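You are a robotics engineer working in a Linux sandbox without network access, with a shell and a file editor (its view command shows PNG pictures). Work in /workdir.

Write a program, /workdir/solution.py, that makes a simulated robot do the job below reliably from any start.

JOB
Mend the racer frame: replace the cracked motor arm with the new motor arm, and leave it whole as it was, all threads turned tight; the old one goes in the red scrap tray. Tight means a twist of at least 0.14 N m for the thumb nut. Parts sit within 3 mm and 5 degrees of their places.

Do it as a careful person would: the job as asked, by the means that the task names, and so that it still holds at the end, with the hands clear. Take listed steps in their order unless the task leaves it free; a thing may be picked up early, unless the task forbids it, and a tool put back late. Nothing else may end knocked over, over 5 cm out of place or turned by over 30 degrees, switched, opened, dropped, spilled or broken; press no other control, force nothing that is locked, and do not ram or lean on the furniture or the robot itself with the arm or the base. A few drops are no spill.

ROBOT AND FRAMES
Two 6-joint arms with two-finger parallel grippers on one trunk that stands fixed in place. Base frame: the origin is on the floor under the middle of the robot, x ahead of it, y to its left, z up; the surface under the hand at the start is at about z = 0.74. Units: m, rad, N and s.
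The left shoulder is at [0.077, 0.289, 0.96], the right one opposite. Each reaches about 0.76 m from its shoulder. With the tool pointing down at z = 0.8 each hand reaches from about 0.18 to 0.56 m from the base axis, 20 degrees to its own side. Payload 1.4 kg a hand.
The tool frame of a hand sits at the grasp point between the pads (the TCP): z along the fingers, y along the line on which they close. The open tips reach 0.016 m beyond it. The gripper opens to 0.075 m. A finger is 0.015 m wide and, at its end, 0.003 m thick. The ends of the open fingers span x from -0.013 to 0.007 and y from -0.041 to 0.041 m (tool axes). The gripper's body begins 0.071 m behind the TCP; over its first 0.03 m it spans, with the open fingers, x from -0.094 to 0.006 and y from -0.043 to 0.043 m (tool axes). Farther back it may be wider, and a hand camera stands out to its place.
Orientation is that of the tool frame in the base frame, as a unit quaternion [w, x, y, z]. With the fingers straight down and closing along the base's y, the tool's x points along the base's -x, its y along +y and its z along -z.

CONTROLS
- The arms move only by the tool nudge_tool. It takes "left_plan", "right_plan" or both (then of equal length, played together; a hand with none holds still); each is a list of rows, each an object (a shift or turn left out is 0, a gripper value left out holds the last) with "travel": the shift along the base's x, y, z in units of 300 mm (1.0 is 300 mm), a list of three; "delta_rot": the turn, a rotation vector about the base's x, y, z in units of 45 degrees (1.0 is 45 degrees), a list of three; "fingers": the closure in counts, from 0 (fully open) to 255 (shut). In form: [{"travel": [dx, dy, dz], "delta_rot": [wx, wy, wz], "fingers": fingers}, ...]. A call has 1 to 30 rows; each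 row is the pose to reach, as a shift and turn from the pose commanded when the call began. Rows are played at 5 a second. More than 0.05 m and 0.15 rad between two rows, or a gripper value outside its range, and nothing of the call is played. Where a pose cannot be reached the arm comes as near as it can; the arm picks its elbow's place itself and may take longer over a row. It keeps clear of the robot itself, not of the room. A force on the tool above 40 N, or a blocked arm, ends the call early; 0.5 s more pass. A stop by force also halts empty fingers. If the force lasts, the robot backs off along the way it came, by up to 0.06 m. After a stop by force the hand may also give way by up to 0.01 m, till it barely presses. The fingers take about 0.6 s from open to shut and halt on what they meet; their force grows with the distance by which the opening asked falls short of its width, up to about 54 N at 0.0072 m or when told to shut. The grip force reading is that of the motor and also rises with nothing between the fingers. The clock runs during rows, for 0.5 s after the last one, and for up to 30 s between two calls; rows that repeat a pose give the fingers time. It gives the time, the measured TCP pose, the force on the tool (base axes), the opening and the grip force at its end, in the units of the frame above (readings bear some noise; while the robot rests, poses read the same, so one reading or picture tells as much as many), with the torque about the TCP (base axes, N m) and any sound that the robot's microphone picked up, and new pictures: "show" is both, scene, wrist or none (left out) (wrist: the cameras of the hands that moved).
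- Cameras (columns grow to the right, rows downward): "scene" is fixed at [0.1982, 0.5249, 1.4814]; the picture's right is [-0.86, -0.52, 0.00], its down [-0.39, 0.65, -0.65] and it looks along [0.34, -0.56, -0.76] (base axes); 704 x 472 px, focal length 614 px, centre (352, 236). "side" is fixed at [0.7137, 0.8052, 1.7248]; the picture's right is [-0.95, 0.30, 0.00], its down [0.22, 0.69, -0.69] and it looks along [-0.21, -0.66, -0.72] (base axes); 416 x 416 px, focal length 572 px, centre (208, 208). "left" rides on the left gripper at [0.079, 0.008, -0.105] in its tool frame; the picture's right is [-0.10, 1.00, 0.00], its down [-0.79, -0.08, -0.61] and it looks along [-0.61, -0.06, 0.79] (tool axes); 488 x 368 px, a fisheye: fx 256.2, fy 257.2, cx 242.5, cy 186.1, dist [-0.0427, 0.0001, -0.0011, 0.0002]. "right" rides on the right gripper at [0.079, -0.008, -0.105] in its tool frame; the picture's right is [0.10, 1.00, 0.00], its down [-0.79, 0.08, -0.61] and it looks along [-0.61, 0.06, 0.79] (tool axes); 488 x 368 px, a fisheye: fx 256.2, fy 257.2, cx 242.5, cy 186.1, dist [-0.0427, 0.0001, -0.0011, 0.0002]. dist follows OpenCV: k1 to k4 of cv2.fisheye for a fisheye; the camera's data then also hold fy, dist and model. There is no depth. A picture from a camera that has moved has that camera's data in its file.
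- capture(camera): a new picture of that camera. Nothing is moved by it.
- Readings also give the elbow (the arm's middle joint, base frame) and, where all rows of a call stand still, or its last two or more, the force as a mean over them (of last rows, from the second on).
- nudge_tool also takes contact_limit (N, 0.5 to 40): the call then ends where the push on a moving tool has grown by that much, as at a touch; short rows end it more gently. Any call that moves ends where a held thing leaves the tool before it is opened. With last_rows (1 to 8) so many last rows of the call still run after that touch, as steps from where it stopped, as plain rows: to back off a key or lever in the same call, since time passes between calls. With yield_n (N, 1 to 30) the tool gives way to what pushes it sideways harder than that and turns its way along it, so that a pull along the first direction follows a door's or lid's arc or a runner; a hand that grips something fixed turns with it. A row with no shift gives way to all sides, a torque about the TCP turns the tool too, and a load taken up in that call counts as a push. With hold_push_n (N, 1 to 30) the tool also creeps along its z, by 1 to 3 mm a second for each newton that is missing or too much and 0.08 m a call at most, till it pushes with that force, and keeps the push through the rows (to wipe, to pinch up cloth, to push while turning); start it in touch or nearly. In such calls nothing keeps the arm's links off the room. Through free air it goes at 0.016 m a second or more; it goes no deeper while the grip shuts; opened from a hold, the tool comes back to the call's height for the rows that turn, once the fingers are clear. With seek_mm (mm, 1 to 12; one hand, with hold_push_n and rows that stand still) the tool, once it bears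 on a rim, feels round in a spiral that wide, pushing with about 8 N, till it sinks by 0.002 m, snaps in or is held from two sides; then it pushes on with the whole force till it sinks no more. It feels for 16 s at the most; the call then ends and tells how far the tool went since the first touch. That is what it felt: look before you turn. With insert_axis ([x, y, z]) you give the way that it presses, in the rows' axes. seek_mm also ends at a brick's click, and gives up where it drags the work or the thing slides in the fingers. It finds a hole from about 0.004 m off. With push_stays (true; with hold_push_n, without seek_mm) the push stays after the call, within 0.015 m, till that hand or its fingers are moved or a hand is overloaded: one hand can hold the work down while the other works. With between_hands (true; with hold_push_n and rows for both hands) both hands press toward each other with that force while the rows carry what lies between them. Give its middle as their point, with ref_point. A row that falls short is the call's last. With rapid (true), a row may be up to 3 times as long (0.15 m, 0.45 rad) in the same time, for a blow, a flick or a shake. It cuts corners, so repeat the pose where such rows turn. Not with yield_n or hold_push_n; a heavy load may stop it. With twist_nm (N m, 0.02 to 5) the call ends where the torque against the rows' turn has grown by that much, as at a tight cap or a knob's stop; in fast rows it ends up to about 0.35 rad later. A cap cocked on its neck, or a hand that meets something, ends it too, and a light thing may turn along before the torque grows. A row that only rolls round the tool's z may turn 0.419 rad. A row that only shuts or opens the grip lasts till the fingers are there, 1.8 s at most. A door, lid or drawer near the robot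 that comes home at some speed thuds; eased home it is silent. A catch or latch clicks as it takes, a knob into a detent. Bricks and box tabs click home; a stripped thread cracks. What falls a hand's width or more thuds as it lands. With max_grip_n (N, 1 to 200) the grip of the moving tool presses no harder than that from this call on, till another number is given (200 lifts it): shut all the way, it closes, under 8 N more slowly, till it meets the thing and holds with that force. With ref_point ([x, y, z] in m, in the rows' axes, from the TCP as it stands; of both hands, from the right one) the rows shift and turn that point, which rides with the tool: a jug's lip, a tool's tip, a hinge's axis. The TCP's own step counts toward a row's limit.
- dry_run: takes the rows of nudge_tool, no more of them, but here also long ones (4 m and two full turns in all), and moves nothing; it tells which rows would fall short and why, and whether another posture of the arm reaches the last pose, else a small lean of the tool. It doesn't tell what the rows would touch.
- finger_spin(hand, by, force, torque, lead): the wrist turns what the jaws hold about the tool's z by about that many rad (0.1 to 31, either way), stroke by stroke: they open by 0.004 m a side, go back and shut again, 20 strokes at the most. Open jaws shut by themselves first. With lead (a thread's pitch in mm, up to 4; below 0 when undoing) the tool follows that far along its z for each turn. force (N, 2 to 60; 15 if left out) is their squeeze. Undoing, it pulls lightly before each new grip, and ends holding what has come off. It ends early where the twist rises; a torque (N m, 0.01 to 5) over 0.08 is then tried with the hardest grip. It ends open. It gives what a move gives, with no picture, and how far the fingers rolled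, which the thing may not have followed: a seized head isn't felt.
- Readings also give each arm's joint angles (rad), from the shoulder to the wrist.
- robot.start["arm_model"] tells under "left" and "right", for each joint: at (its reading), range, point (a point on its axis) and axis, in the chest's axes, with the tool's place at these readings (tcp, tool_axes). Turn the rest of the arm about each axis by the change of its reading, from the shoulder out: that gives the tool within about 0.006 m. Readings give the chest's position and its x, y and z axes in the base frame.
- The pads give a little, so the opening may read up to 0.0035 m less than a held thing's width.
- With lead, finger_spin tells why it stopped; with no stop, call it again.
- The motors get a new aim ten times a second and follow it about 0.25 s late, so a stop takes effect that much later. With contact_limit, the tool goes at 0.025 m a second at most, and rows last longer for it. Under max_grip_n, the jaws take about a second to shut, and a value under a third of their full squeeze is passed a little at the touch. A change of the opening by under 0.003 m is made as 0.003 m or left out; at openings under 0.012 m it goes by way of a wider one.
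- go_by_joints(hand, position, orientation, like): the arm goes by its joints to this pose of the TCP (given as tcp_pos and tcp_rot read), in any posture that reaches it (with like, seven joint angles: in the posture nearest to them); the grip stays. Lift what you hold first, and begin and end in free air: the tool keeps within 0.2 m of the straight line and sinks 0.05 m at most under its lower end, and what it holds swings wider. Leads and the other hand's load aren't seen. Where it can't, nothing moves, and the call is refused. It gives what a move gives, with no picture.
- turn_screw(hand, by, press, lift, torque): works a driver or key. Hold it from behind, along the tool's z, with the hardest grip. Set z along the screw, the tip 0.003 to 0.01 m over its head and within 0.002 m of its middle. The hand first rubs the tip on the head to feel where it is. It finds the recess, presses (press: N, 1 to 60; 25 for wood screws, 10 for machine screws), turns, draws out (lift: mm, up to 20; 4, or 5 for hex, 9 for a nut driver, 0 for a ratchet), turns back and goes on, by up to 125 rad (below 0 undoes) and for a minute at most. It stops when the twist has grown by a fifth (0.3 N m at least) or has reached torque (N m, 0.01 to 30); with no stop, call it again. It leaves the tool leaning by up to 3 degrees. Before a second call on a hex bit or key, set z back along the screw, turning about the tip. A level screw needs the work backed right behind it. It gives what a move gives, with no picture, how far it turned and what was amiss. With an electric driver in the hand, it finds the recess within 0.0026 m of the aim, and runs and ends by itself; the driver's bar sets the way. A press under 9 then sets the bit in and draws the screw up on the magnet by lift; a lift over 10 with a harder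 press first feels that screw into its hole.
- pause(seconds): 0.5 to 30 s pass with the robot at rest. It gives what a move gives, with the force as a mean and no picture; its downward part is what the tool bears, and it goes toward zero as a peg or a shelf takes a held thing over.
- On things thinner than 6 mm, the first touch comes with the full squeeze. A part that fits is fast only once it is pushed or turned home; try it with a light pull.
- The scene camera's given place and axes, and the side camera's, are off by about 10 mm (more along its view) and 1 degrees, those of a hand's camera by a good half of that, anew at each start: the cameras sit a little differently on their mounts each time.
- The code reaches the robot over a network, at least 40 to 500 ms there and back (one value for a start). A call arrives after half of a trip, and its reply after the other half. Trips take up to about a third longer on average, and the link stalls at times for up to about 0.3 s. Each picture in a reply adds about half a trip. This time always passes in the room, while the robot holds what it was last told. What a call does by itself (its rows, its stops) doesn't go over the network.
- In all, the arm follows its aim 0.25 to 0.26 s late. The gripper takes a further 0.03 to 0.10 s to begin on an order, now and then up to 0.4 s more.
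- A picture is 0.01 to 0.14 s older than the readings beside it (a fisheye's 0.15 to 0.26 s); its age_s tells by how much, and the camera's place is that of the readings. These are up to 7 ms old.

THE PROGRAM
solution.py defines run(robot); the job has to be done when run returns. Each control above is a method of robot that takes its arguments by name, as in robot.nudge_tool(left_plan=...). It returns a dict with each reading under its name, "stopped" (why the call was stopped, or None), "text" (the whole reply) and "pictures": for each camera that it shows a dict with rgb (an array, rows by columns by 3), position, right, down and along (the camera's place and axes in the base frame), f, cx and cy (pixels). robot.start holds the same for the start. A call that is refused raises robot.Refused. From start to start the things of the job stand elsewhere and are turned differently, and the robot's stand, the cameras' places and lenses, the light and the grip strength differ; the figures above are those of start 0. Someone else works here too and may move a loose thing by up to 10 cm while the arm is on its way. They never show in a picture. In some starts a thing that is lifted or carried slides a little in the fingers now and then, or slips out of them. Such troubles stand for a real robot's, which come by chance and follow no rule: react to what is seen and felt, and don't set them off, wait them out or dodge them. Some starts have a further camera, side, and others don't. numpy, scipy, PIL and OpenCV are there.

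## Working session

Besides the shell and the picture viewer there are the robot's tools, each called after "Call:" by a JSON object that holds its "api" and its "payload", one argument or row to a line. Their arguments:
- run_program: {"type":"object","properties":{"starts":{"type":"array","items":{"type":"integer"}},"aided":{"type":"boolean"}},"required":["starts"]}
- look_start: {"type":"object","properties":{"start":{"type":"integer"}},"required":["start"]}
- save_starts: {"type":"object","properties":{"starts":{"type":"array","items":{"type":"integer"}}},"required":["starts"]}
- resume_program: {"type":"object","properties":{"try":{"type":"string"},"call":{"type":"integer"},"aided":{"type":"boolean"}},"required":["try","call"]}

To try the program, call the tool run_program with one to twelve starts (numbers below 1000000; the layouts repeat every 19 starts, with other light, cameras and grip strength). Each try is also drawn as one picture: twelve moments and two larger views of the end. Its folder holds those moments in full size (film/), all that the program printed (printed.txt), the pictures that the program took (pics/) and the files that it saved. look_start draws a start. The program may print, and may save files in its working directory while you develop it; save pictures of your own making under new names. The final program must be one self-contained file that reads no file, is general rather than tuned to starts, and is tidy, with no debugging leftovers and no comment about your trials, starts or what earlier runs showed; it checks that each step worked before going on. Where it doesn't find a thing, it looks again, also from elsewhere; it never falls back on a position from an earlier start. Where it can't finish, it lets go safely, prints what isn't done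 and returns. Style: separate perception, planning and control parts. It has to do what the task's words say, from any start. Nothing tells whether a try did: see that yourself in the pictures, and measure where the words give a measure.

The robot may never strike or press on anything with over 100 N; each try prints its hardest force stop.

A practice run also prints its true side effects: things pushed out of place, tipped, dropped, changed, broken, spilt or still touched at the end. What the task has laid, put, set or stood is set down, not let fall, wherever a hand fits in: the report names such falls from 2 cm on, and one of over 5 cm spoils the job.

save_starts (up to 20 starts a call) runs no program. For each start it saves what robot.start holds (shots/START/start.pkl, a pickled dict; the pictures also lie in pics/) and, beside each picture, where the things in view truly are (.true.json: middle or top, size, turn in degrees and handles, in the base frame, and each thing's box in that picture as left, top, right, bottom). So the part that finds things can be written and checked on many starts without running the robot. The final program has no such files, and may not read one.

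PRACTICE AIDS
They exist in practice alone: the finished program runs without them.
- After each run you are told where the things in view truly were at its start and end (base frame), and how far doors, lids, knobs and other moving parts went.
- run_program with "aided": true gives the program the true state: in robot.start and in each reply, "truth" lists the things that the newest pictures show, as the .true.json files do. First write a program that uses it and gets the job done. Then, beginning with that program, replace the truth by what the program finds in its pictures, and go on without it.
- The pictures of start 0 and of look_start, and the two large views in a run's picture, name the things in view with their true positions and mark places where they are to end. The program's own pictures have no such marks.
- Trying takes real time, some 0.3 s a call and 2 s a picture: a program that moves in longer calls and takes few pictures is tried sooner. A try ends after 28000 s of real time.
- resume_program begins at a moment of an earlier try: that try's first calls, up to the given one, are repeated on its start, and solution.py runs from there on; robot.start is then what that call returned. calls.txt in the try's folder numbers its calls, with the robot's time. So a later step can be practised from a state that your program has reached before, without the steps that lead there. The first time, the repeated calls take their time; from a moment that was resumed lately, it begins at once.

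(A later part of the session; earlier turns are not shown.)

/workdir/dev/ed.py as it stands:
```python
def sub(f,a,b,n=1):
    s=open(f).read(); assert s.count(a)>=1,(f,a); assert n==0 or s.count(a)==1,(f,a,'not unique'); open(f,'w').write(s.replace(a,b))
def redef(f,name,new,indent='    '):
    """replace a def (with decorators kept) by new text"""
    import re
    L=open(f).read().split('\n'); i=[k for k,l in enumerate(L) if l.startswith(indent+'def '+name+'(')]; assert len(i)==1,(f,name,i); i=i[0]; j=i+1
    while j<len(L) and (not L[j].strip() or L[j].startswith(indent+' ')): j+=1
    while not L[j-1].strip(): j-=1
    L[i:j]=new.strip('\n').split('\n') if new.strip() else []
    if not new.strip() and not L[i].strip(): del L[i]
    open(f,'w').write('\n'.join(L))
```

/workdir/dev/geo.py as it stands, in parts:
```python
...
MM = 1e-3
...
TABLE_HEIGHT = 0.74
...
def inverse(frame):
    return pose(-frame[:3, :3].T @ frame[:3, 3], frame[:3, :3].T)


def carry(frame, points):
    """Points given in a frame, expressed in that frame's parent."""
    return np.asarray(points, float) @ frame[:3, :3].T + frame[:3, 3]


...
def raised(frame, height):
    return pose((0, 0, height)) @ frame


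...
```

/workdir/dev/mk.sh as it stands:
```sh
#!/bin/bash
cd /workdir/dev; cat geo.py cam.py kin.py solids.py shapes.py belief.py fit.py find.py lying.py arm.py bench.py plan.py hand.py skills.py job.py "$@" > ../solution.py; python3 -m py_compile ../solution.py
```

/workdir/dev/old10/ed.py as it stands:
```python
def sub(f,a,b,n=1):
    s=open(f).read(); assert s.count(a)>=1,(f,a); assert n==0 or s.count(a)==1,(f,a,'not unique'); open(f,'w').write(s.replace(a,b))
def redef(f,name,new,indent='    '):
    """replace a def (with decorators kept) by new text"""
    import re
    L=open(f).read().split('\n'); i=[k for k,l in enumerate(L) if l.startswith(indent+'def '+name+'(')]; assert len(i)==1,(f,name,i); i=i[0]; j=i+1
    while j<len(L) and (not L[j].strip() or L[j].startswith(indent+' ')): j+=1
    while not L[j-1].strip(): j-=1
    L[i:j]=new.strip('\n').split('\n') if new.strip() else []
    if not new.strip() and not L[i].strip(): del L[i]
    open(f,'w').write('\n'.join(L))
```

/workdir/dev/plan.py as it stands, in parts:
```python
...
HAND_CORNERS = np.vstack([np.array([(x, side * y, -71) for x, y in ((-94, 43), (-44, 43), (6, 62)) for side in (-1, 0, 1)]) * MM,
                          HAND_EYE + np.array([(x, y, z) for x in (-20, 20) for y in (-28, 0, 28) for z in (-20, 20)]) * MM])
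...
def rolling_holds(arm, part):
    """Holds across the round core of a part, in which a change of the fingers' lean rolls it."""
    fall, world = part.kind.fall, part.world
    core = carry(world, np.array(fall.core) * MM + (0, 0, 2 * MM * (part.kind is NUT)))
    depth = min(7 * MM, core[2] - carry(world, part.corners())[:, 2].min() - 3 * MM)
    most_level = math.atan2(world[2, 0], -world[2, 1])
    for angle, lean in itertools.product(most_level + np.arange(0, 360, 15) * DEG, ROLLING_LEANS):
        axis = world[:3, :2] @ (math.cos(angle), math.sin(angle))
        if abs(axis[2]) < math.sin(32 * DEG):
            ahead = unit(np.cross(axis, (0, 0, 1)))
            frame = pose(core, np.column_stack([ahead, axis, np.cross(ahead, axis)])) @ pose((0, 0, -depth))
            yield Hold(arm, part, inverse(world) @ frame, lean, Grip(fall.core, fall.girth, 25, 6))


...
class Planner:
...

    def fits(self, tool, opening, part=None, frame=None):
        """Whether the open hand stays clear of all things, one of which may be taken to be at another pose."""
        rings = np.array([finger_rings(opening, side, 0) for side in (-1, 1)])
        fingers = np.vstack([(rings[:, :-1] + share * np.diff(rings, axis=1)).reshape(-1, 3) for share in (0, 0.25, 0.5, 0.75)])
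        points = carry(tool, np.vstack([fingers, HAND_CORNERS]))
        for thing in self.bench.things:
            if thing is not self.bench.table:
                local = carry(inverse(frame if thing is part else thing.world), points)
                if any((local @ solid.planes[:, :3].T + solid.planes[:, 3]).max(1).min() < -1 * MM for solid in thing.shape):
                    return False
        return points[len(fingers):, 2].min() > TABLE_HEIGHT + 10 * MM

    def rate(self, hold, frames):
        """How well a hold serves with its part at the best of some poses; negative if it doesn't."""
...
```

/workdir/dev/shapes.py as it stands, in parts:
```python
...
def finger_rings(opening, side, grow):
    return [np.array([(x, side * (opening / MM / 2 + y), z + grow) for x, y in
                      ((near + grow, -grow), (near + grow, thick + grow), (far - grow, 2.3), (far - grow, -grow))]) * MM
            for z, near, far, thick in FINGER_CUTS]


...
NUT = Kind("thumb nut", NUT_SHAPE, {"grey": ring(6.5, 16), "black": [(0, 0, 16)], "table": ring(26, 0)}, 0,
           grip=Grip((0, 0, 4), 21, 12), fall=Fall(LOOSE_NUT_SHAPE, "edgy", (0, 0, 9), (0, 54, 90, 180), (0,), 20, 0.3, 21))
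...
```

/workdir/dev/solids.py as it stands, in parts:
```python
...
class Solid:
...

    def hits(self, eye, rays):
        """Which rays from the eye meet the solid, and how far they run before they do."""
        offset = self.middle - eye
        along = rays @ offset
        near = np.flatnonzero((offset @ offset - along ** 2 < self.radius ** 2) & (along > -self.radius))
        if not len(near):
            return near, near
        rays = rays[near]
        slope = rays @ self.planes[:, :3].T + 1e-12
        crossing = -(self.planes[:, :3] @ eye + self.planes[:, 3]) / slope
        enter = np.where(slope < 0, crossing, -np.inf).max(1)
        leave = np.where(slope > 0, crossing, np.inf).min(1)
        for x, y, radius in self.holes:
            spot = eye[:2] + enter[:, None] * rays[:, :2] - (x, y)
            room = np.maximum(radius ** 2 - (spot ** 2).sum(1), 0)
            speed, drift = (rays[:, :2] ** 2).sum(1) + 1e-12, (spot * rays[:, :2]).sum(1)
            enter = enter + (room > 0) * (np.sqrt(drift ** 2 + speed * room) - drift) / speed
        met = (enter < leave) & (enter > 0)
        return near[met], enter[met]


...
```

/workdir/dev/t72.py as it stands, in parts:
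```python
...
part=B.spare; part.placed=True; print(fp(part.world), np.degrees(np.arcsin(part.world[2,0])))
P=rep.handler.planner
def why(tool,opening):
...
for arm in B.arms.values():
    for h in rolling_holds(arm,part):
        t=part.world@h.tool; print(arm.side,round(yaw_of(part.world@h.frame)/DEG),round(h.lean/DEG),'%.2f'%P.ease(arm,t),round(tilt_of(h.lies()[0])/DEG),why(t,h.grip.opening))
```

```bash
cd /workdir/dev; sed -i 's/^P=rep.handler.planner/P=rep.handler.planner; B.leaflet.placed=False; B.find_leaflet(); P.room=B.room(B.fixed_cameras,part); t0=time.time(); h=P.any_hold(part); print(time.time()-t0,h.arm.side,yaw_of(part.world@h.frame)\/DEG,h.lean\/DEG,tilt_of(part.world@h.frame)\/DEG,tilt_of(h.lies()[0])\/DEG); print(fp(P.parking(h,None)))/; s/for h in rolling_holds(arm,part):/for h in [h for h in rolling_holds(arm,part) if h.lies()]:/' t72.py; python3 t72.py | grep -v -- "-1.00" | cut -c1-150; cd ../runs; sed -n '/DROPPED motor arm \[ 33/,/^\[122\]/p' 024_start140/dbg.txt | cut -c1-210 | grep -v "rest$" | head -90
```

```text
[442.6  95.2  44.9 -28.   90.7] -13.061505380863252
0.5948710441589355 left -117.59283953937917 40.0 14.998795331119108 15.743091025116932
[ 494.8  341.4   18.4 -152.8   15.7]
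left 63 -35 0.45 16 [('jig', 1, np.float64(-4.9), 'F'), ('plate', 1, np.float64(-2.1), 'H')]
left 63 40 0.23 166 []
left 62 -25 0.16 26 []
left 62 30 0.32 156 [('new', 0, np.float64(-2.5), 'F')]
left 62 40 0.23 156 [('new', 0, np.float64(-2.0), 'F')]
left -117 -35 0.51 166 [('new', 0, np.float64(-2.4), 'F')]
left -117 40 0.17 16 []
left -118 -35 0.03 156 []
left -118 -25 0.23 156 []
left -118 30 0.27 26 [('new', 0, np.float64(-2.2), 'F')]
left -118 40 0.17 16 []
right 63 40 0.73 166 []
right 62 30 0.26 156 [('new', 0, np.float64(-2.5), 'F')]
right 62 40 0.57 156 [('new', 0, np.float64(-2.0), 'F')]
right 62 40 0.35 91 [('new', 0, np.float64(-2.0), 'F')]
right 62 40 0.02 91 [('new', 0, np.float64(-2.0), 'F')]
[64] ==== DROPPED motor arm [ 33 -41  40] t0 [31 58 40] t0 [-67  55  40] t0 [-55 109  26] t92
[64] -- seek
[65] ok  tip [517.5 172.7 148.4 -79.9] w74.7 F[ 3.3 -0.8 -1.4] racer 943/1103 (crk 64/70 n1 75/84 plate 134/160)
[66] ok  tip [491.   99.9 150.   40.1] w74.7 F[-0.9  0.3 -0.2] racer 1078/1172 (crk 24/29 n1 91/96 plate 143/145)
[67] ok  tip [483.5 147.8 148.6 -20.8] w74.7 F[-0.4 -0.1 -0.9] racer 1098/1239 (crk 75/83 n1 72/80 plate 140/151)
[67]   hunt [525. 130.] 0.28 0.55 [546 169  13] t93; 0.41 [561 146  18] t63; 0.25 [504 176  82] t118;
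[68] ok  tip [549.3 167.8  83.6 -75. ] w74.7 F[-3.1  0.2  0.5] racer 696/811 (crk 3/6 n1 58/64 plate 85/111)
[69] ok  tip [547.  168.   83.2  45.1] w74.7 F[-0.3  0.1 -0.7] racer 541/611 (n1 77/83 plate 73/79)
[70] ok  tip [545.1 170.1  81.5 -15.7] w74.7 F[ 2.1 -0.7  0.9] racer 951/1134 (crk 69/81 n1 16/19 plate 115/151)
[70]   hunt [546. 169.] 0.2 0.60 [547 169  14] t91; 0.43 [559 149  16] t84; 0.39 [515 155  34] t124;
[71] ok  tip [518.3 131.4  98.3 -20.2] w74.7 F[ 1.1 -1.1 -0.8] racer 997/1156 (crk 84/100 n1 60/66 plate 104/135)
    adopt [463.7  98.2  44.5  32.5  90.9]   | motor true [492 152  26] y33 t92 err [18.7 -3.2 -0.5]
    search scene receiver box 0.93 [330.  60.   0.  85.   0.]
    search side receiver box 0.27 [120. 300.   0.  -5.   0.]
    any_hold ('left', -58, 40, 16)
[73] -- close_in
[74] ok  tip [545.6 167.1  77.  -44.5] w40.2 F[ 1.3 -0.1 -0.2] racer 628/711 (crk 65/73 n1 27/29 plate 94/124) new 115/125 | motor true [492 152  26] y33 t92 err [19.2 -3.9 -1.9]
[75] ok  tip [547.4 164.9  44.6 -43.9] w40.2 F[-0.5  1.1  1.2] racer 461/547 (crk 39/70 n1 12/15 plate 82/87) new 125/135 | motor true [492 152  26] y33 t92 err [19.7 -3.8 -1.9]
[76] ok  tip [552.5 162.   22.5 -44.2] w40.2 F[-1.1  0.3  2.3] racer 337/377 (crk 6/8 n1 1/1 plate 38/43) new 74/117 | motor true [497 149  26] y33 t91 err [16.1  0.4 -1. ]
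[77] ok  tip [553.1 162.1  22.4 -43.7] w40.4 F[-2.8  0.1  6.3] racer 308/362 (crk 3/6 n1 1/1 plate 36/37) new 78/118 | motor true [497 149  26] y33 t90 err [16.6  0.7 -0.7]
[77] SETBACK the fingers did not get around the motor arm
[77] -- seek
[78] ok  tip [514.5 174.5 149.8 -79.4] w75.0 F[ 1.9 -0.3 -0.2] racer 964/1134 (crk 68/76 n1 70/87 plate 119/150)
[79] ok  tip [486.  101.6 150.5  40.1] w75.0 F[0.2 0.6 0.4] racer 1077/1176 (crk 29/36 n1 91/95 plate 122/146)
[80] ok  tip [477.8 149.7 148.8 -20.4] w75.0 F[-0.4 -0.4 -0.5] racer 1081/1237 (crk 80/92 n1 69/77 plate 143/150)
[80]   hunt [519. 133.] 0.28 0.56 [547 167  13] t94; 0.34 [545 132  25] t56; 0.34 [557 161  12] t129;
[81] ok  tip [549.9 166.8  84.4 -75.4] w75.0 F[-3.3 -0.2 -0.5] racer 716/845 (crk 3/6 n1 74/77 plate 78/104)
[82] ok  tip [546.9 166.5  85.6  45. ] w75.0 F[ 0.8 -0.2  1. ] racer 581/662 (n1 88/97 plate 74/84)
[83] ok  tip [546.  170.2  82.8 -15.5] w75.0 F[ 2.6 -0.5 -0.8] racer 957/1161 (crk 67/80 n1 22/23 plate 125/166)
[83]   hunt [547. 167.] 0.2 0.63 [547 167  13] t92; 0.49 [560 147  16] t85; 0.33 [534 170  36] t106;
[84] ok  tip [518.  129.1  97.3 -20.6] w75.0 F[ 2.5 -0.7 -0.2] racer 1027/1164 (crk 84/101 n1 62/66 plate 111/134)
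    adopt [466.5  94.8  46.1  33.8  92.4]   | motor true [494 148  26] y35 t92 err [17.9 -1.8 -0.6]
    search scene receiver box 0.93 [330.  60.   0.  85.   0.]
    search side receiver box 0.27 [120. 303.   0.  -5.   0.]
    any_hold ('left', -56, 40, 17)
[86] -- close_in
[87] ok  tip [547.4 164.   78.2 -42.7] w40.6 F[-0.6 -0.1  1.1] racer 649/733 (crk 64/73 n1 22/27 plate 93/118) new 113/126 | motor true [494 148  26] y35 t92 err [17.9 -1.8 -0.8]
[88] ok  tip [549.7 162.6  44.2 -42.9] w40.6 F[-0.2  0.6  0.7] racer 447/528 (crk 42/72 n1 9/16 plate 64/66) new 115/131 | motor true [494 148  26] y35 t92 err [18.2 -1.8 -0.6]
[89] ok  tip [553.1 160.3  20.9 -43.5] w40.6 F[-2.6  0.7  3. ] racer 310/356 (crk 3/5 n1 1/1 plate 31/35) new 78/121 | motor true [500 147  27] y36 t88 err [14.4  0.6 -1.5]
[90] ok  tip [553.5 161.1  20.8 -42.9] w40.6 F[-3.2  0.9  6.8] racer 302/348 (crk 3/3 n1 1/1 plate 28/31) new 83/122 | motor true [500 146  27] y37 t88 err [15.3  2.2 -1.5]
[90] SETBACK the fingers did not get around the motor arm
[90] -- seek
[91] ok  tip [515.3 173.  149.8 -79.4] w75.0 F[ 0.7 -0.6 -0.8] racer 949/1127 (crk 62/70 n1 71/86 plate 126/151)
[92] ok  tip [488.2 100.4 152.   39.9] w75.0 F[ 0.1  0.2 -0.7] racer 1065/1175 (crk 26/32 n1 88/95 plate 119/147)
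[93] ok  tip [480.2 148.2 149.3 -20.4] w75.0 F[ 0.9  0.3 -0.7] racer 1089/1244 (crk 79/90 n1 58/77 plate 145/154)
[93]   hunt [521. 131.] 0.28 0.57 [548 168  13] t94; 0.40 [565 146  20] t61; 0.23 [508 176  80] t120;
[94] ok  tip [551.1 166.9  84.8 -75.2] w75.0 F[ 1.8  0.5 -0.7] racer 740/854 (crk 4/6 n1 72/78 plate 81/103)
[95] ok  tip [547.5 166.7  82.6  44.9] w75.0 F[-1.   0.4 -1. ] racer 579/653 (n1 86/92 plate 73/82)
[96] ok  tip [547.  169.5  82.9 -15.4] w75.0 F[ 2.1 -0.9  0.3] racer 958/1164 (crk 67/82 n1 21/22 plate 117/165)
[96]   hunt [548. 168.] 0.2 0.59 [548 167  13] t93; 0.49 [563 149  16] t85; 0.22 [549 142  43] t34;
[97] ok  tip [521.6 126.5  97.7 -20.5] w75.0 F[ 2.9 -0.2  0. ] racer 1018/1179 (crk 84/99 n1 62/65 plate 117/140)
    adopt [472.6  89.7  46.4  37.6  93.4]   | motor true [497 145  26] y39 t92 err [17.4 -1.  -0.7]
    search scene receiver box 0.93 [330.  63.   0.  85.   0.]
    search side receiver box 0.27 [120. 303.   0.  -5.   0.]
    any_hold ('left', -52, 40, 19)
[99] -- close_in
[100] ok  tip [546.8 164.9  75.2 -38.5] w40.6 F[3.1 0.3 0.1] racer 642/727 (crk 63/74 n1 28/34 plate 82/113) new 122/133 | motor true [497 145  26] y39 t92 err [17.4 -1.  -1. ]
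[101] ok  tip [550.  163.2  43.  -39.5] w40.6 F[-0.8 -0.2  0.8] racer 447/480 (crk 54/56 n1 4/7 plate 56/59) new 117/135 | motor true [497 145  26] y39 t92 err [18.  -1.1 -1.1]
[102] ok  tip [552.1 161.6  20.2 -39.9] w40.6 F[-1.8  1.   2.8] racer 292/334 (crk 1/7 plate 23/25) new 86/123 | motor true [501 145  27] y39 t88 err [15.4 -0.1 -2.1]
[103] ok  tip [555.7 160.7  20.5 -40.1] w40.6 F[-1.3  0.1  3.9] racer 297/329 (crk 1/6 n1 1/1 plate 19/23) new 67/114 | motor true [504 144  29] y40 t81 err [13.8  2.  -2.4]
[104] ok  tip [554.  167.7  10.5 -41.3] w40.6 F[ 1.3  0.6 -0.7] racer 242/277 (crk 0/2 plate 4/6) new 50/86 | motor true [507 145  25] y40 t92 err [12.7  2.6 -0.2]
[105] -- take_hold
[105] ok  tip [555.1 169.6  10.  -41.6] w26.8 F[1.2 0.5 0.6] !new 31/62 new 69/75 racer 288/342 (crk 24/43 plate 33/35) held [-62.3  39.9  43.3  38.4 101.8] | motor true [507 145  25] y40 t92 err [17.1 -3.  -3.
[106] ok  tip [553.  170.7  20.6 -41.4] w25.7 F[ 1.9 -0.3 -0.9] !new 0/0 new 56/77 racer 356/408 (crk 20/43 plate 51/59) held [-67.4  39.9  42.1  38.9  80.4] | motor true [501 147  26] y38 t92 err [19.  -3.4  1
[106] -- park
    search scene receiver box 0.94 [330.  63.   0.  85.   0.]
    search side receiver box 0.27 [120. 303.   0.  -5.   0.]
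    parking [496.  195.4   4.8 180.   18.5]
[108] -- set_down
[110] ok  tip [377.4 194.  105.1  88.4] w25.7 F[ 1.3 -0.6 -1.5] new 117/142 new 132/141 racer 734/808 (crk 2/3 n1 18/23 plate 114/129) held [-54.8 147.8  88.5 179.6  18.2] | motor true [405 186 101] y-179 t30 e
[111] ok  tip [380.4 194.2  31.5  89.3] w25.7 F[-0.9 -0.9 -0.1] new 106/133 new 130/141 racer 364/380 (plate 11/11) held [-52.  149.3  14.5 179.9  28.3] | motor true [408 187  29] y-179 t30 err [14.9  1.4 -0.3]
[112] ok  tip [384.4 192.3  21.8  89.3] w25.7 F[-1.8  0.2  2.7] new 132/140 !new 138/147 racer 387/413 (plate 30/31) held [-48.3 143.6   3.5 179.7  18.4] | motor true [412 184  21] y-179 t19 err [14.6  1.7 -1.5
[112] -- let_go
[114] ok  tip [383.  192.6  63.3  89.5] w39.8 F[-0.2  0.2 -0.6] racer 665/735 (crk 3/4 plate 100/109)
[114] -- seek
[116] ok  tip [421.9 233.3 151.9 -75.7] w74.7 F[ 0.6 -0.2  0.4] racer 921/984 (crk 82/87 plate 112/120)
[117] ok  tip [399.  156.5 151.7  43.7] w74.7 F[-0.7  0.5 -0.8] racer 1102/1190 (crk 71/81 n1 48/55 plate 155/177)
[118] ok  tip [431.  194.4 156.2 -16.3] w74.7 F[-2.2  0.7  0.4] racer 682/715 (crk 79/84 plate 51/52)
[118]   hunt [431. 191.] 0.28 1.06 [384 184  15] t0; 0.51 [382 196  12] t128;
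[119] ok  tip [380.9 186.4  85.8 -79.4] w74.7 F[ 2.3 -0.3  0. ] racer 476/495 (plate 24/24)
[120] ok  tip [380.9 182.3  88.5  40.3] w74.7 F[ 0.4  0.7 -0.8] racer 750/843 (crk 35/37 n1 13/15 plate 107/122)
[121] ok  tip [422.5 171.9  77.5 -19.6] w74.7 F[-2.3  0.6 -0.5] racer 172/185 ()
[121]   hunt [384. 184.] 0.2 1.00 [384 184  16] t1;
[122] ok  tip [426.7 189.4  78.8 -16.9] w74.7 F[ 0.8 -1.3 -0.7] racer 546/563 (crk 85/95 plate 14/17)
```

```bash
cd /workdir/runs; sed -n '/^\[12[5-9]\]   hunt/,/^\[151\]/p' 024_start143/dbg.txt | cut -c1-230 | grep -v -E "rest$|search" | head -40; sed -n '/^\[8[0-3]\] -- close_in/,/^\[99\]/p' 024_start138/dbg.txt | cut -c1-230 | grep -v -E "rest$|search" | head -50
```

```text
[127]   hunt [413.  24.] 0.28 0.39 [410  23  14] t5; 0.20 [481  49  34] t25;
[128] ok  tip [410.4  22.4  84.8 -98. ] w74.5 F[-1.8  1.2  0.6] racer 885/977 (crk 88/96 n1 83/104 plate 139/169)
[129] ok  tip [410.8  23.3  85.3  21.9] w74.5 F[-0.6  0.  -0.1] racer 937/1057 (crk 92/109 n1 40/42 plate 122/140)
[130] ok  tip [419.3   5.5  84.1 -68.1] w74.5 F[-2.4  3.  -0.1] racer 1046/1091 (crk 90/102 n1 65/73 plate 175/183)
[130]   hunt [410.  23.] 0.2 0.45 [410  22  14] t6;
[131] ok  tip [407.   20.6  79.4 -38.9] w74.5 F[ 2.9 -2.4 -0.4] racer 994/1072 (crk 72/96 n1 39/41 plate 156/163)
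    adopt [410.1  22.3   6.   70.7   0. ]   | thumb true [403  18  14] y-97 t0 err [7.1 4.3 0. ]
    hold ('left', -80, 10)
    any_hold ('left', -9, 10, 0)
[133] -- close_in
[134] ok  tip [410.2  21.4  80.6  -9.2] w39.4 F[-1.7 -0.1  0.3] racer 946/1010 (crk 82/97 plate 106/112) n0 102/112 | thumb true [403  18  14] y-97 t0 err [7.3 3.9 0. ]
[135] ok  tip [408.1  22.8  30.6  -9.2] w39.4 F[-0.7  0.4  1.2] racer 617/673 (crk 55/67 plate 44/58) n0 88/94 | thumb true [403  18  14] y-97 t0 err [6.9 3.9 0. ]
[136] ok  tip [408.5  22.3  26.4  -9.2] w39.7 F[-1.7  1.7  6.8] racer 608/656 (crk 50/64 plate 51/55) n0 78/91 | thumb true [403  18  14] y-97 t0 err [6.9 3.8 0. ]
[136] SETBACK the fingers did not get around the thumb nut
    hold ('left', -40, 10)
    any_hold ('left', 31, 10, 0)
[138] -- close_in
[139] ok  tip [407.1  18.7  75.2  30.2] w39.4 F[-0.3 -0.8 -0.2] racer 832/898 (crk 66/83 n1 8/10 plate 86/107) n0 111/125 | thumb true [403  18  14] y-97 t0 err [6.9 3.2 0. ]
[140] ok  tip [408.9  20.8  31.8  30.6] w39.4 F[-1.3  0.1 -0.2] racer 595/654 (crk 73/79 plate 43/49) n0 93/102 | thumb true [403  18  14] y-97 t0 err [6.6 3.2 0. ]
[141] ok  tip [406.3  22.9  10.8  30.5] w39.4 F[ 0.3 -0.2 -0.2] racer 366/452 (crk 63/75 plate 23/24) n0 73/85 | thumb true [403  18  14] y-97 t0 err [6.3 3.1 0. ]
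[142] ok  tip [406.7  22.6  10.7  30.5] w39.4 F[-0.7  0.8  1.9] racer 370/457 (crk 71/82 plate 24/24) n0 76/89 | thumb true [403  18  14] y-97 t0 err [6.4 3.2 0. ]
[143] -- take_hold
[143] ok  tip [410.   20.2  10.5  30.7] w20.8 F[-1.7  0.5  0.5] n0 51/52 !n0 27/39 racer 409/452 (crk 76/86 plate 14/16) held [-77.5 -32.6   6.1  70.5   0.1] | thumb true [404  17  14] y-97 t0 err [6.2 3.1 0.1]
[144] ok  tip [407.8  21.9  20.   30.6] w20.8 F[-0.7  0.4 -0.7] n0 50/50 !n0 27/60 racer 470/523 (crk 79/95 plate 16/16) held [-79.7 -30.7  15.6  70.5   0.8] | thumb true [401  19  24] y-97 t1 err [ 6.9  2.9 -0.4]
[144] -- park
    parking [336. -12.   0.  40.   0.]
[146] -- set_down
[147] ok  tip [336.3  -8.1  82.2   0.4] w20.8 F[ 1.1 -1.5 -0.2] n0 39/43 !n0 28/54 racer 545/587 (crk 9/9 plate 52/64) held [-151.4  -60.5   77.8   40.1    0.2] | thumb true [330 -11  85] y-128 t1 err [6.5 2.8 0.8]
[148] ok  tip [337.8 -11.1  16.9   0.6] w20.8 F[-0.6 -0.5  0.8] n0 50/52 !n0 50/52 racer 178/180 () held [-149.9  -63.5   12.5   40.1    0.3] | thumb true [331 -14  20] y-128 t0 err [7.  2.8 0.5]
[149] ok  tip [336.5 -10.6   4.7   0.4] w20.8 F[-1.5  3.3  3.2] n0 52/52 !n0 39/69 racer 163/163 () held [-151.2  -63.     0.3   40.     0.2] | thumb true [330 -13   8] y-128 t0 err [6.7 2.3 0.3]
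[149] -- let_go
[151] ok  tip [334.4  -8.6  30.2   0.2] w38.6 F[-0.4 -0.1 -0.5] racer 241/248 (crk 20/21) n0 89/97 | thumb true [330 -13   8] y-128 t0 err [7.  2.5 0. ]
```

```bash
cd /workdir/dev; cat > e9.py <<'E'
from ed import *
sub('plan.py','''(0, 0, 2 * MM * (part.kind is NUT)))''','''(0, 0, 2 * MM))''')
redef('plan.py','fits','''
    def fits(self, tool, opening, part=None, frame=None):
        """Whether the open hand comes down to a pose clear of all things, one of which may be taken to lie elsewhere."""
        rings = np.array([finger_rings(opening, side, 0) for side in (-1, 1)])
        fingers = np.vstack([(rings[:, :-1] + share * np.diff(rings, axis=1)).reshape(-1, 3) for share in (0, 0.25, 0.5, 0.75)])
        points = np.vstack([carry(raised(tool, rise * MM), np.vstack([fingers, HAND_CORNERS])) for rise in range(0, 31, 6)])
        for thing in self.bench.things:
            if thing is not self.bench.table:
                local = carry(inverse(frame if thing is part else thing.world), points)
                if any(solid.holds(local, 1 * MM) for solid in thing.shape):
                    return False
        return carry(tool, HAND_CORNERS)[:, 2].min() > TABLE_HEIGHT + 10 * MM
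''')
sub('solids.py','''    def hits(self, eye, rays):''','''    def holds(self, points, depth):
        """Whether one of some points lies so deep inside the solid."""
        near = points[np.linalg.norm(points - self.middle, axis=1) < self.radius]
        return (near @ self.planes[:, :3].T + self.planes[:, 3] < -depth).all(1).any()

    def hits(self, eye, rays):''')
E
python3 e9.py; python3 t72.py | head -3; cat t22.py; cd ../runs; grep -l -i "slipped" */printed.txt | tr '\n' ' '
```

```text
[442.6  95.2  44.9 -28.   90.7] -13.061505380863252
0.6024930477142334 left -117.59283953937917 29.999999999999996 14.998795331119108 25.743091025029536
[ 494.8  341.8   29.4 -154.3   25.7]
exec(open('/workdir/dev/all.py').read())
for n in range(19):
    st,b,a,tr=shot(n); t0=time.time(); rep=Repair(Fake(st)); rep.survey(); B=rep.bench; P=rep.handler.planner; t1=time.time(); L=B.arms['left']
    s='%d jig %s new %s/%s'%(n,fp(B.jig.world)[[0,1]].round(),fp(B.spare.world)[[0,1,3]].round().astype(int) if B.spare.placed else None,a['yaw'])
    sh=lambda r: r and (r.arm.side[0],round(r.heading/DEG),round(r.lean/DEG))
    def room(p): P.room=B.room(B.views,p)
    T=lambda f:True
    for nut,seat in zip(B.nuts,NUT_SEATS):
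        w=P.sweep(L,B.body.world@seat); room(nut); f=P.parking(Hold.upright(L,nut,0,w.lean),T); nut.put(f,spread(0,0)); s+=' n%s'%fp(f)[[0,1,3]].round().astype(int)
        room(nut); s+='%s'%(sh(P.hold(nut,[L],f,leans=[w.lean]))[1:],)
    h=P.hold(B.plate,B.arms.values(),B.plate.world); s+=' plate %s'%(sh(h),)
    room(B.plate); f=P.parking(h,T); B.plate.put(f,spread(0,0)); s+=' %s'%fp(f)[[0,1,3]].round().astype(int)
    places = [flat_pose(0, 0, TRAY_FLOOR, yaw * DEG) @ flat_pose(-70 * MM, 0, 0) for yaw in (0, 180, 15, -15, 195, 165)]
    if B.tray.placed: s+=' crk %s'%(sh(P.hold(rep.cracked,[B.arms['right']],rep.cracked.world,[B.tray.world@p for p in places])),)
    rep.cracked.placed=False; goals=[B.body.world@rep.seat]; room(B.spare)
    h=P.hold(B.spare,B.arms.values(),B.spare.world,goals,FITTING_LEANS); s+=' new %s'%(sh(h),)
    if not h:
        h=P.hold(B.spare,B.arms.values(),B.spare.world); s+=' via %s'%(sh(h),)
        f=P.parking(h,lambda fr:P.hold(B.spare,B.arms.values(),fr,goals,FITTING_LEANS)); s+=' %s %s'%(None if f is None else fp(f)[[0,1,3]].round().astype(int),f is not None and sh(P.hold(B.spare,B.arms.values(),f,goals,FITTING_LEANS)))
    ok=B.find_roughly(B.box,B.fixed_cameras,0.6)>0.6; s+=' box %s %s'%(ok,ok and (fp(B.box.world)-fp(B.jig.world))[[0,1,3]].round().astype(int))
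    if n==3:
        im=B.views['scene'].rgb[:,:,::-1].astype(np.uint8).copy()
        for p in B.views['scene'].project(carry(inverse(B.cameras['scene'].world)@B.leaflet.world,LEAFLET_SHAPE[0].corners)): cv2.circle(im,tuple(int(v) for v in p),4,(0,0,255),-1)
        cv2.imwrite('/workdir/v/s.png',cv2.resize(im,None,fx=.6,fy=.6))
    print(s,'%.1f %.1f'%(t1-t0,time.time()-t1),flush=True)
019_start58/printed.txt 019_start72/printed.txt 021_start101/printed.txt 021_start103/printed.txt 021_start105/printed.txt 021_start106/printed.txt 021_start108/printed.txt 021_start109/printed.txt 021_start111/printed.txt 021_start112/printed.txt 023_start130/printed.txt 
```

```bash
cd /workdir/dev; python3 t22.py 2>&1 | cut -c1-250; cd ../runs; for f in $(grep -l -i "slipped" */printed.txt); do echo $f; head -3 $f | cut -c1-120; done; ls -d 0{19,20,21,22}_* | tr '\n' ' '
```

```text
0 jig [538.  50.] new [444 330 -70]/-74.0 n[384  12   0](0, 10) n[384 168   0](0, 35) plate ('l', 0, 30) [360 -72 -30] crk ('r', 180, 20) new None via ('l', 0, 10) [528 324 -90] ('l', 180, 30) box True [-220   28   85] 4.9 6.3
1 jig [479. 147.] new [369 429 -25]/-18.0 n[504 300   0](0, 10) n[324 120   0](0, 10) plate ('l', 0, 10) [384 312   0] crk ('r', 180, 30) new None via ('l', 0, 10) [240  60 -30] ('r', 180, 20) box True [-215   15   85] 4.7 2.4
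2 jig [537. 148.] new [ 498  483 -135]/-127.0 n[540 312   0](0, 10) n[468 312   0](0, 30) plate ('l', 0, 20) [324  48   0] crk ('r', 180, 30) new ('l', 180, 10) box True [-219   29   85] 4.8 2.0
3 jig [487. 153.] new [ 543  408 -105]/-107.0 n[444 312   0](0, 10) n[324  84   0](0, 10) plate ('l', 0, 10) [324 312   0] crk ('r', 180, 30) new ('l', 180, 10) box True [-217   21   85] 4.8 2.2
4 jig [538. 151.] new [597 375 170]/166.0 n[384 132   0](0, 10) n[528 312   0](0, 35) plate ('l', 0, 20) [408 312   0] crk ('r', 180, 30) new ('l', 180, 10) box True [-217   14   85] 5.0 2.1
5 jig [536. 147.] new [372 453  -5]/-8.0 n[528 312   0](0, 10) n[372 108   0](0, 30) plate ('l', 0, 20) [408 312   0] crk ('r', 180, 30) new None via ('l', 0, 10) [300  60 -30] ('r', 180, 30) box True [-218   33   85] 4.8 2.3
6 jig [477.  98.] new [525 312 105]/104.0 n[480 252   0](0, 10) n[408 252   0](0, 10) plate ('l', 0, 10) [300 -24 -30] crk ('r', 180, 20) new ('l', 180, 10) box True [-219   16   85] 4.9 2.2
7 jig [542.  52.] new [495 192  40]/44.0 n[384 -12   0](0, 10) n[444 216   0](0, 35) plate ('l', 0, 30) [360 -72 -30] crk ('r', 180, 20) new None via ('l', 0, 10) [396 168 -90] ('r', 180, 20) box True [-215   20   85] 4.2 2.2
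8 jig [538.  52.] new [ 510  339 -150]/-145.0 n[528 216   0](0, 10) n[372 -12   0](0, 35) plate ('l', 0, 30) [408 216   0] crk ('r', 180, 20) new ('l', 180, 30) box True [-220   32   85] 4.4 2.0
9 jig [490. 200.] new [351 402 -20]/-22.0 n[528 360   0](0, 10) n[336 144   0](0, 10) plate ('l', 0, 10) [312  72 -30] crk ('r', 180, 30) new None via ('l', 0, 10) [348 312 -90] ('l', 180, 10) box True [-220   28   85] 4.4 5.8
10 jig [487.  51.] new [219 213  60]/63.0 n[492 216   0](0, 10) n[420 216   0](0, 25) plate ('l', 0, 10) [492 288   0] crk ('r', 180, 10) new None via ('l', 0, -10) [228 -72  30] ('l', 180, 10) box True [-220   33   85] 4.6 2.1
11 jig [534.  99.] new [ 468  414 -135]/-131.0 n[528 264   0](0, 10) n[372  36   0](0, 35) plate ('l', 0, 20) [408 264   0] crk ('r', 180, 30) new ('l', 180, 10) box True [-219   30   85] 4.5 1.9
12 jig [487. 100.] new [393 333 175]/179.0 n[492 264   0](0, 10) n[336  60   0](0, 15) plate ('l', 0, 10) [372 264   0] crk ('r', 180, 20) new ('l', 180, 10) box True [-217   29   85] 4.5 2.0
13 jig [540. 101.] new [486 528 -65]/-68.0 n[528 264   0](0, 10) n[384  36   0](0, 30) plate ('l', 0, 20) [408 264   0] crk ('r', 180, 30) new ('l', 180, 20) box True [-216   28   85] 4.6 1.9
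14 jig [483. 200.] new [477 327 110]/116.0 n[324 144   0](0, 10) n[528 372   0](0, 10) plate ('l', 0, 10) [336 360   0] crk ('r', 180, 30) new ('l', 180, 10) box True [-216   22   80] 4.4 2.0
15 jig [484. 149.] new [468 405 -55]/-53.0 n[444 312   0](0, 10) n[324  84   0](0, 10) plate ('l', 0, 10) [324 312   0] crk ('r', 180, 30) new None via ('l', 0, 10) [252  48 -30] ('r', 180, 20) box True [-217   46   85] 4.5 2.2
16 jig [484.  45.] new [ 570  321 -115]/-112.0 n[444 204   0](0, 10) n[336  24   0](0, 25) plate ('l', 0, 10) [324 204   0] crk ('r', 180, 10) new ('l', 180, 10) box True [-217   18   85] 4.6 2.0
17 jig [536. 102.] new [525 246 150]/148.0 n[384  60   0](0, 10) n[384 216   0](0, 35) plate ('l', 0, 20) [360 -24 -30] crk ('r', 180, 30) new ('l', 180, 10) box True [-221   27   85] 4.4 1.9
18 jig [488.  38.] new [ 612  405 -130]/-124.0 n[492 192   0](0, 10) n[420 192   0](0, 30) plate ('l', 0, 20) [324 -72 -60] crk ('r', 180, 10) new ('l', 180, 20) box True [-215   28   85] 4.4 2.0
019_start58/printed.txt
[220] step 7: the thumb nut slipped out of the fingers
done 363
019_start72/printed.txt
[154] step 5: the motor arm slipped out of the fingers
[230] step 5: the motor arm did not go home
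[296] step 7: the thumb nut was not where it was expected
021_start101/printed.txt
[187] step 6: the clamp plate slipped out of the fingers
[304] step 8: the thumb nut slipped out of the fingers
done 395
021_start103/printed.txt
[141] step 3: the clamp plate slipped out of the fingers
[185] step 4: the cracked motor arm slipped out of the fingers
[244] step 4: the cracked motor arm is nowhere to be seen
021_start105/printed.txt
[159] step 5: the motor arm slipped out of the fingers
done 421
021_start106/printed.txt
[155] step 4: the cracked motor arm slipped out of the fingers
[216] step 6: the clamp plate slipped out of the fingers
[263] step 7: the thumb nut slipped out of the fingers
021_start108/printed.txt
[123] step 3: the clamp plate slipped out of the fingers
[185] step 5: the motor arm slipped out of the fingers
[203] step 5: the motor arm cannot be reached
021_start109/printed.txt
[142] step 4: the cracked motor arm was not where it was expected
[163] step 5: the motor arm slipped out of the fingers
[193] step 5: the motor arm is nowhere to be seen
021_start111/printed.txt
[96] step 2: the thumb nut slipped out of the fingers
[124] step 3: the clamp plate does not come down
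[364] step 8: the thumb nut was not where it was expected
021_start112/printed.txt
[154] step 4: the cracked motor arm slipped out of the fingers
[185] step 4: the cracked motor arm is nowhere to be seen
[215] step 4: the cracked motor arm is nowhere to be seen
023_start130/printed.txt
Setback while fitting the new arm: the motor arm slipped out of the fingers.
Setback while screwing a thumb nut on: the thumb nut was not where it was expected.
Setback while screwing a thumb nut on: the fingers did not get around the thumb nut.
019_start57 019_start58 019_start59 019_start62 019_start64 019_start65 019_start66 019_start67 019_start70 019_start72 019_start73 019_start74 020_start76 020_start78 020_start80 020_start83 020_start84 020_start86 020_start87 020_start88 020_start89 020_start92 020_start93 020_start94 021_start101 021_start102 021_start103 021_start105 021_start106 021_start107 021_start108 021_start109 021_start110 021_start111 021_start112 021_start113 022_start114 022_start115 022_start116 022_start117 022_start118 022_start119 022_start120 022_start121 022_start122 022_start123 022_start124 022_start125 
```

```bash
cd /workdir/dev; cat > opt.py <<'E'
TRIES=6
def _drops(n):
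    r=np.random.default_rng(n); ks=[(1,5),(2,6),(3,7),(4,8),(5,7),(3,6),(4,5),(6,8)][n%8]
    return {k:(None if r.random()<0.45 else r.uniform(12,45),r.uniform(-8,8),r.uniform(-8,8)) for k in ks}
DROPS={n:_drops(n) for n in range(144,168)}
E
./mk.sh dv.py dbg.py opt.py
```

```text
(no output)
```

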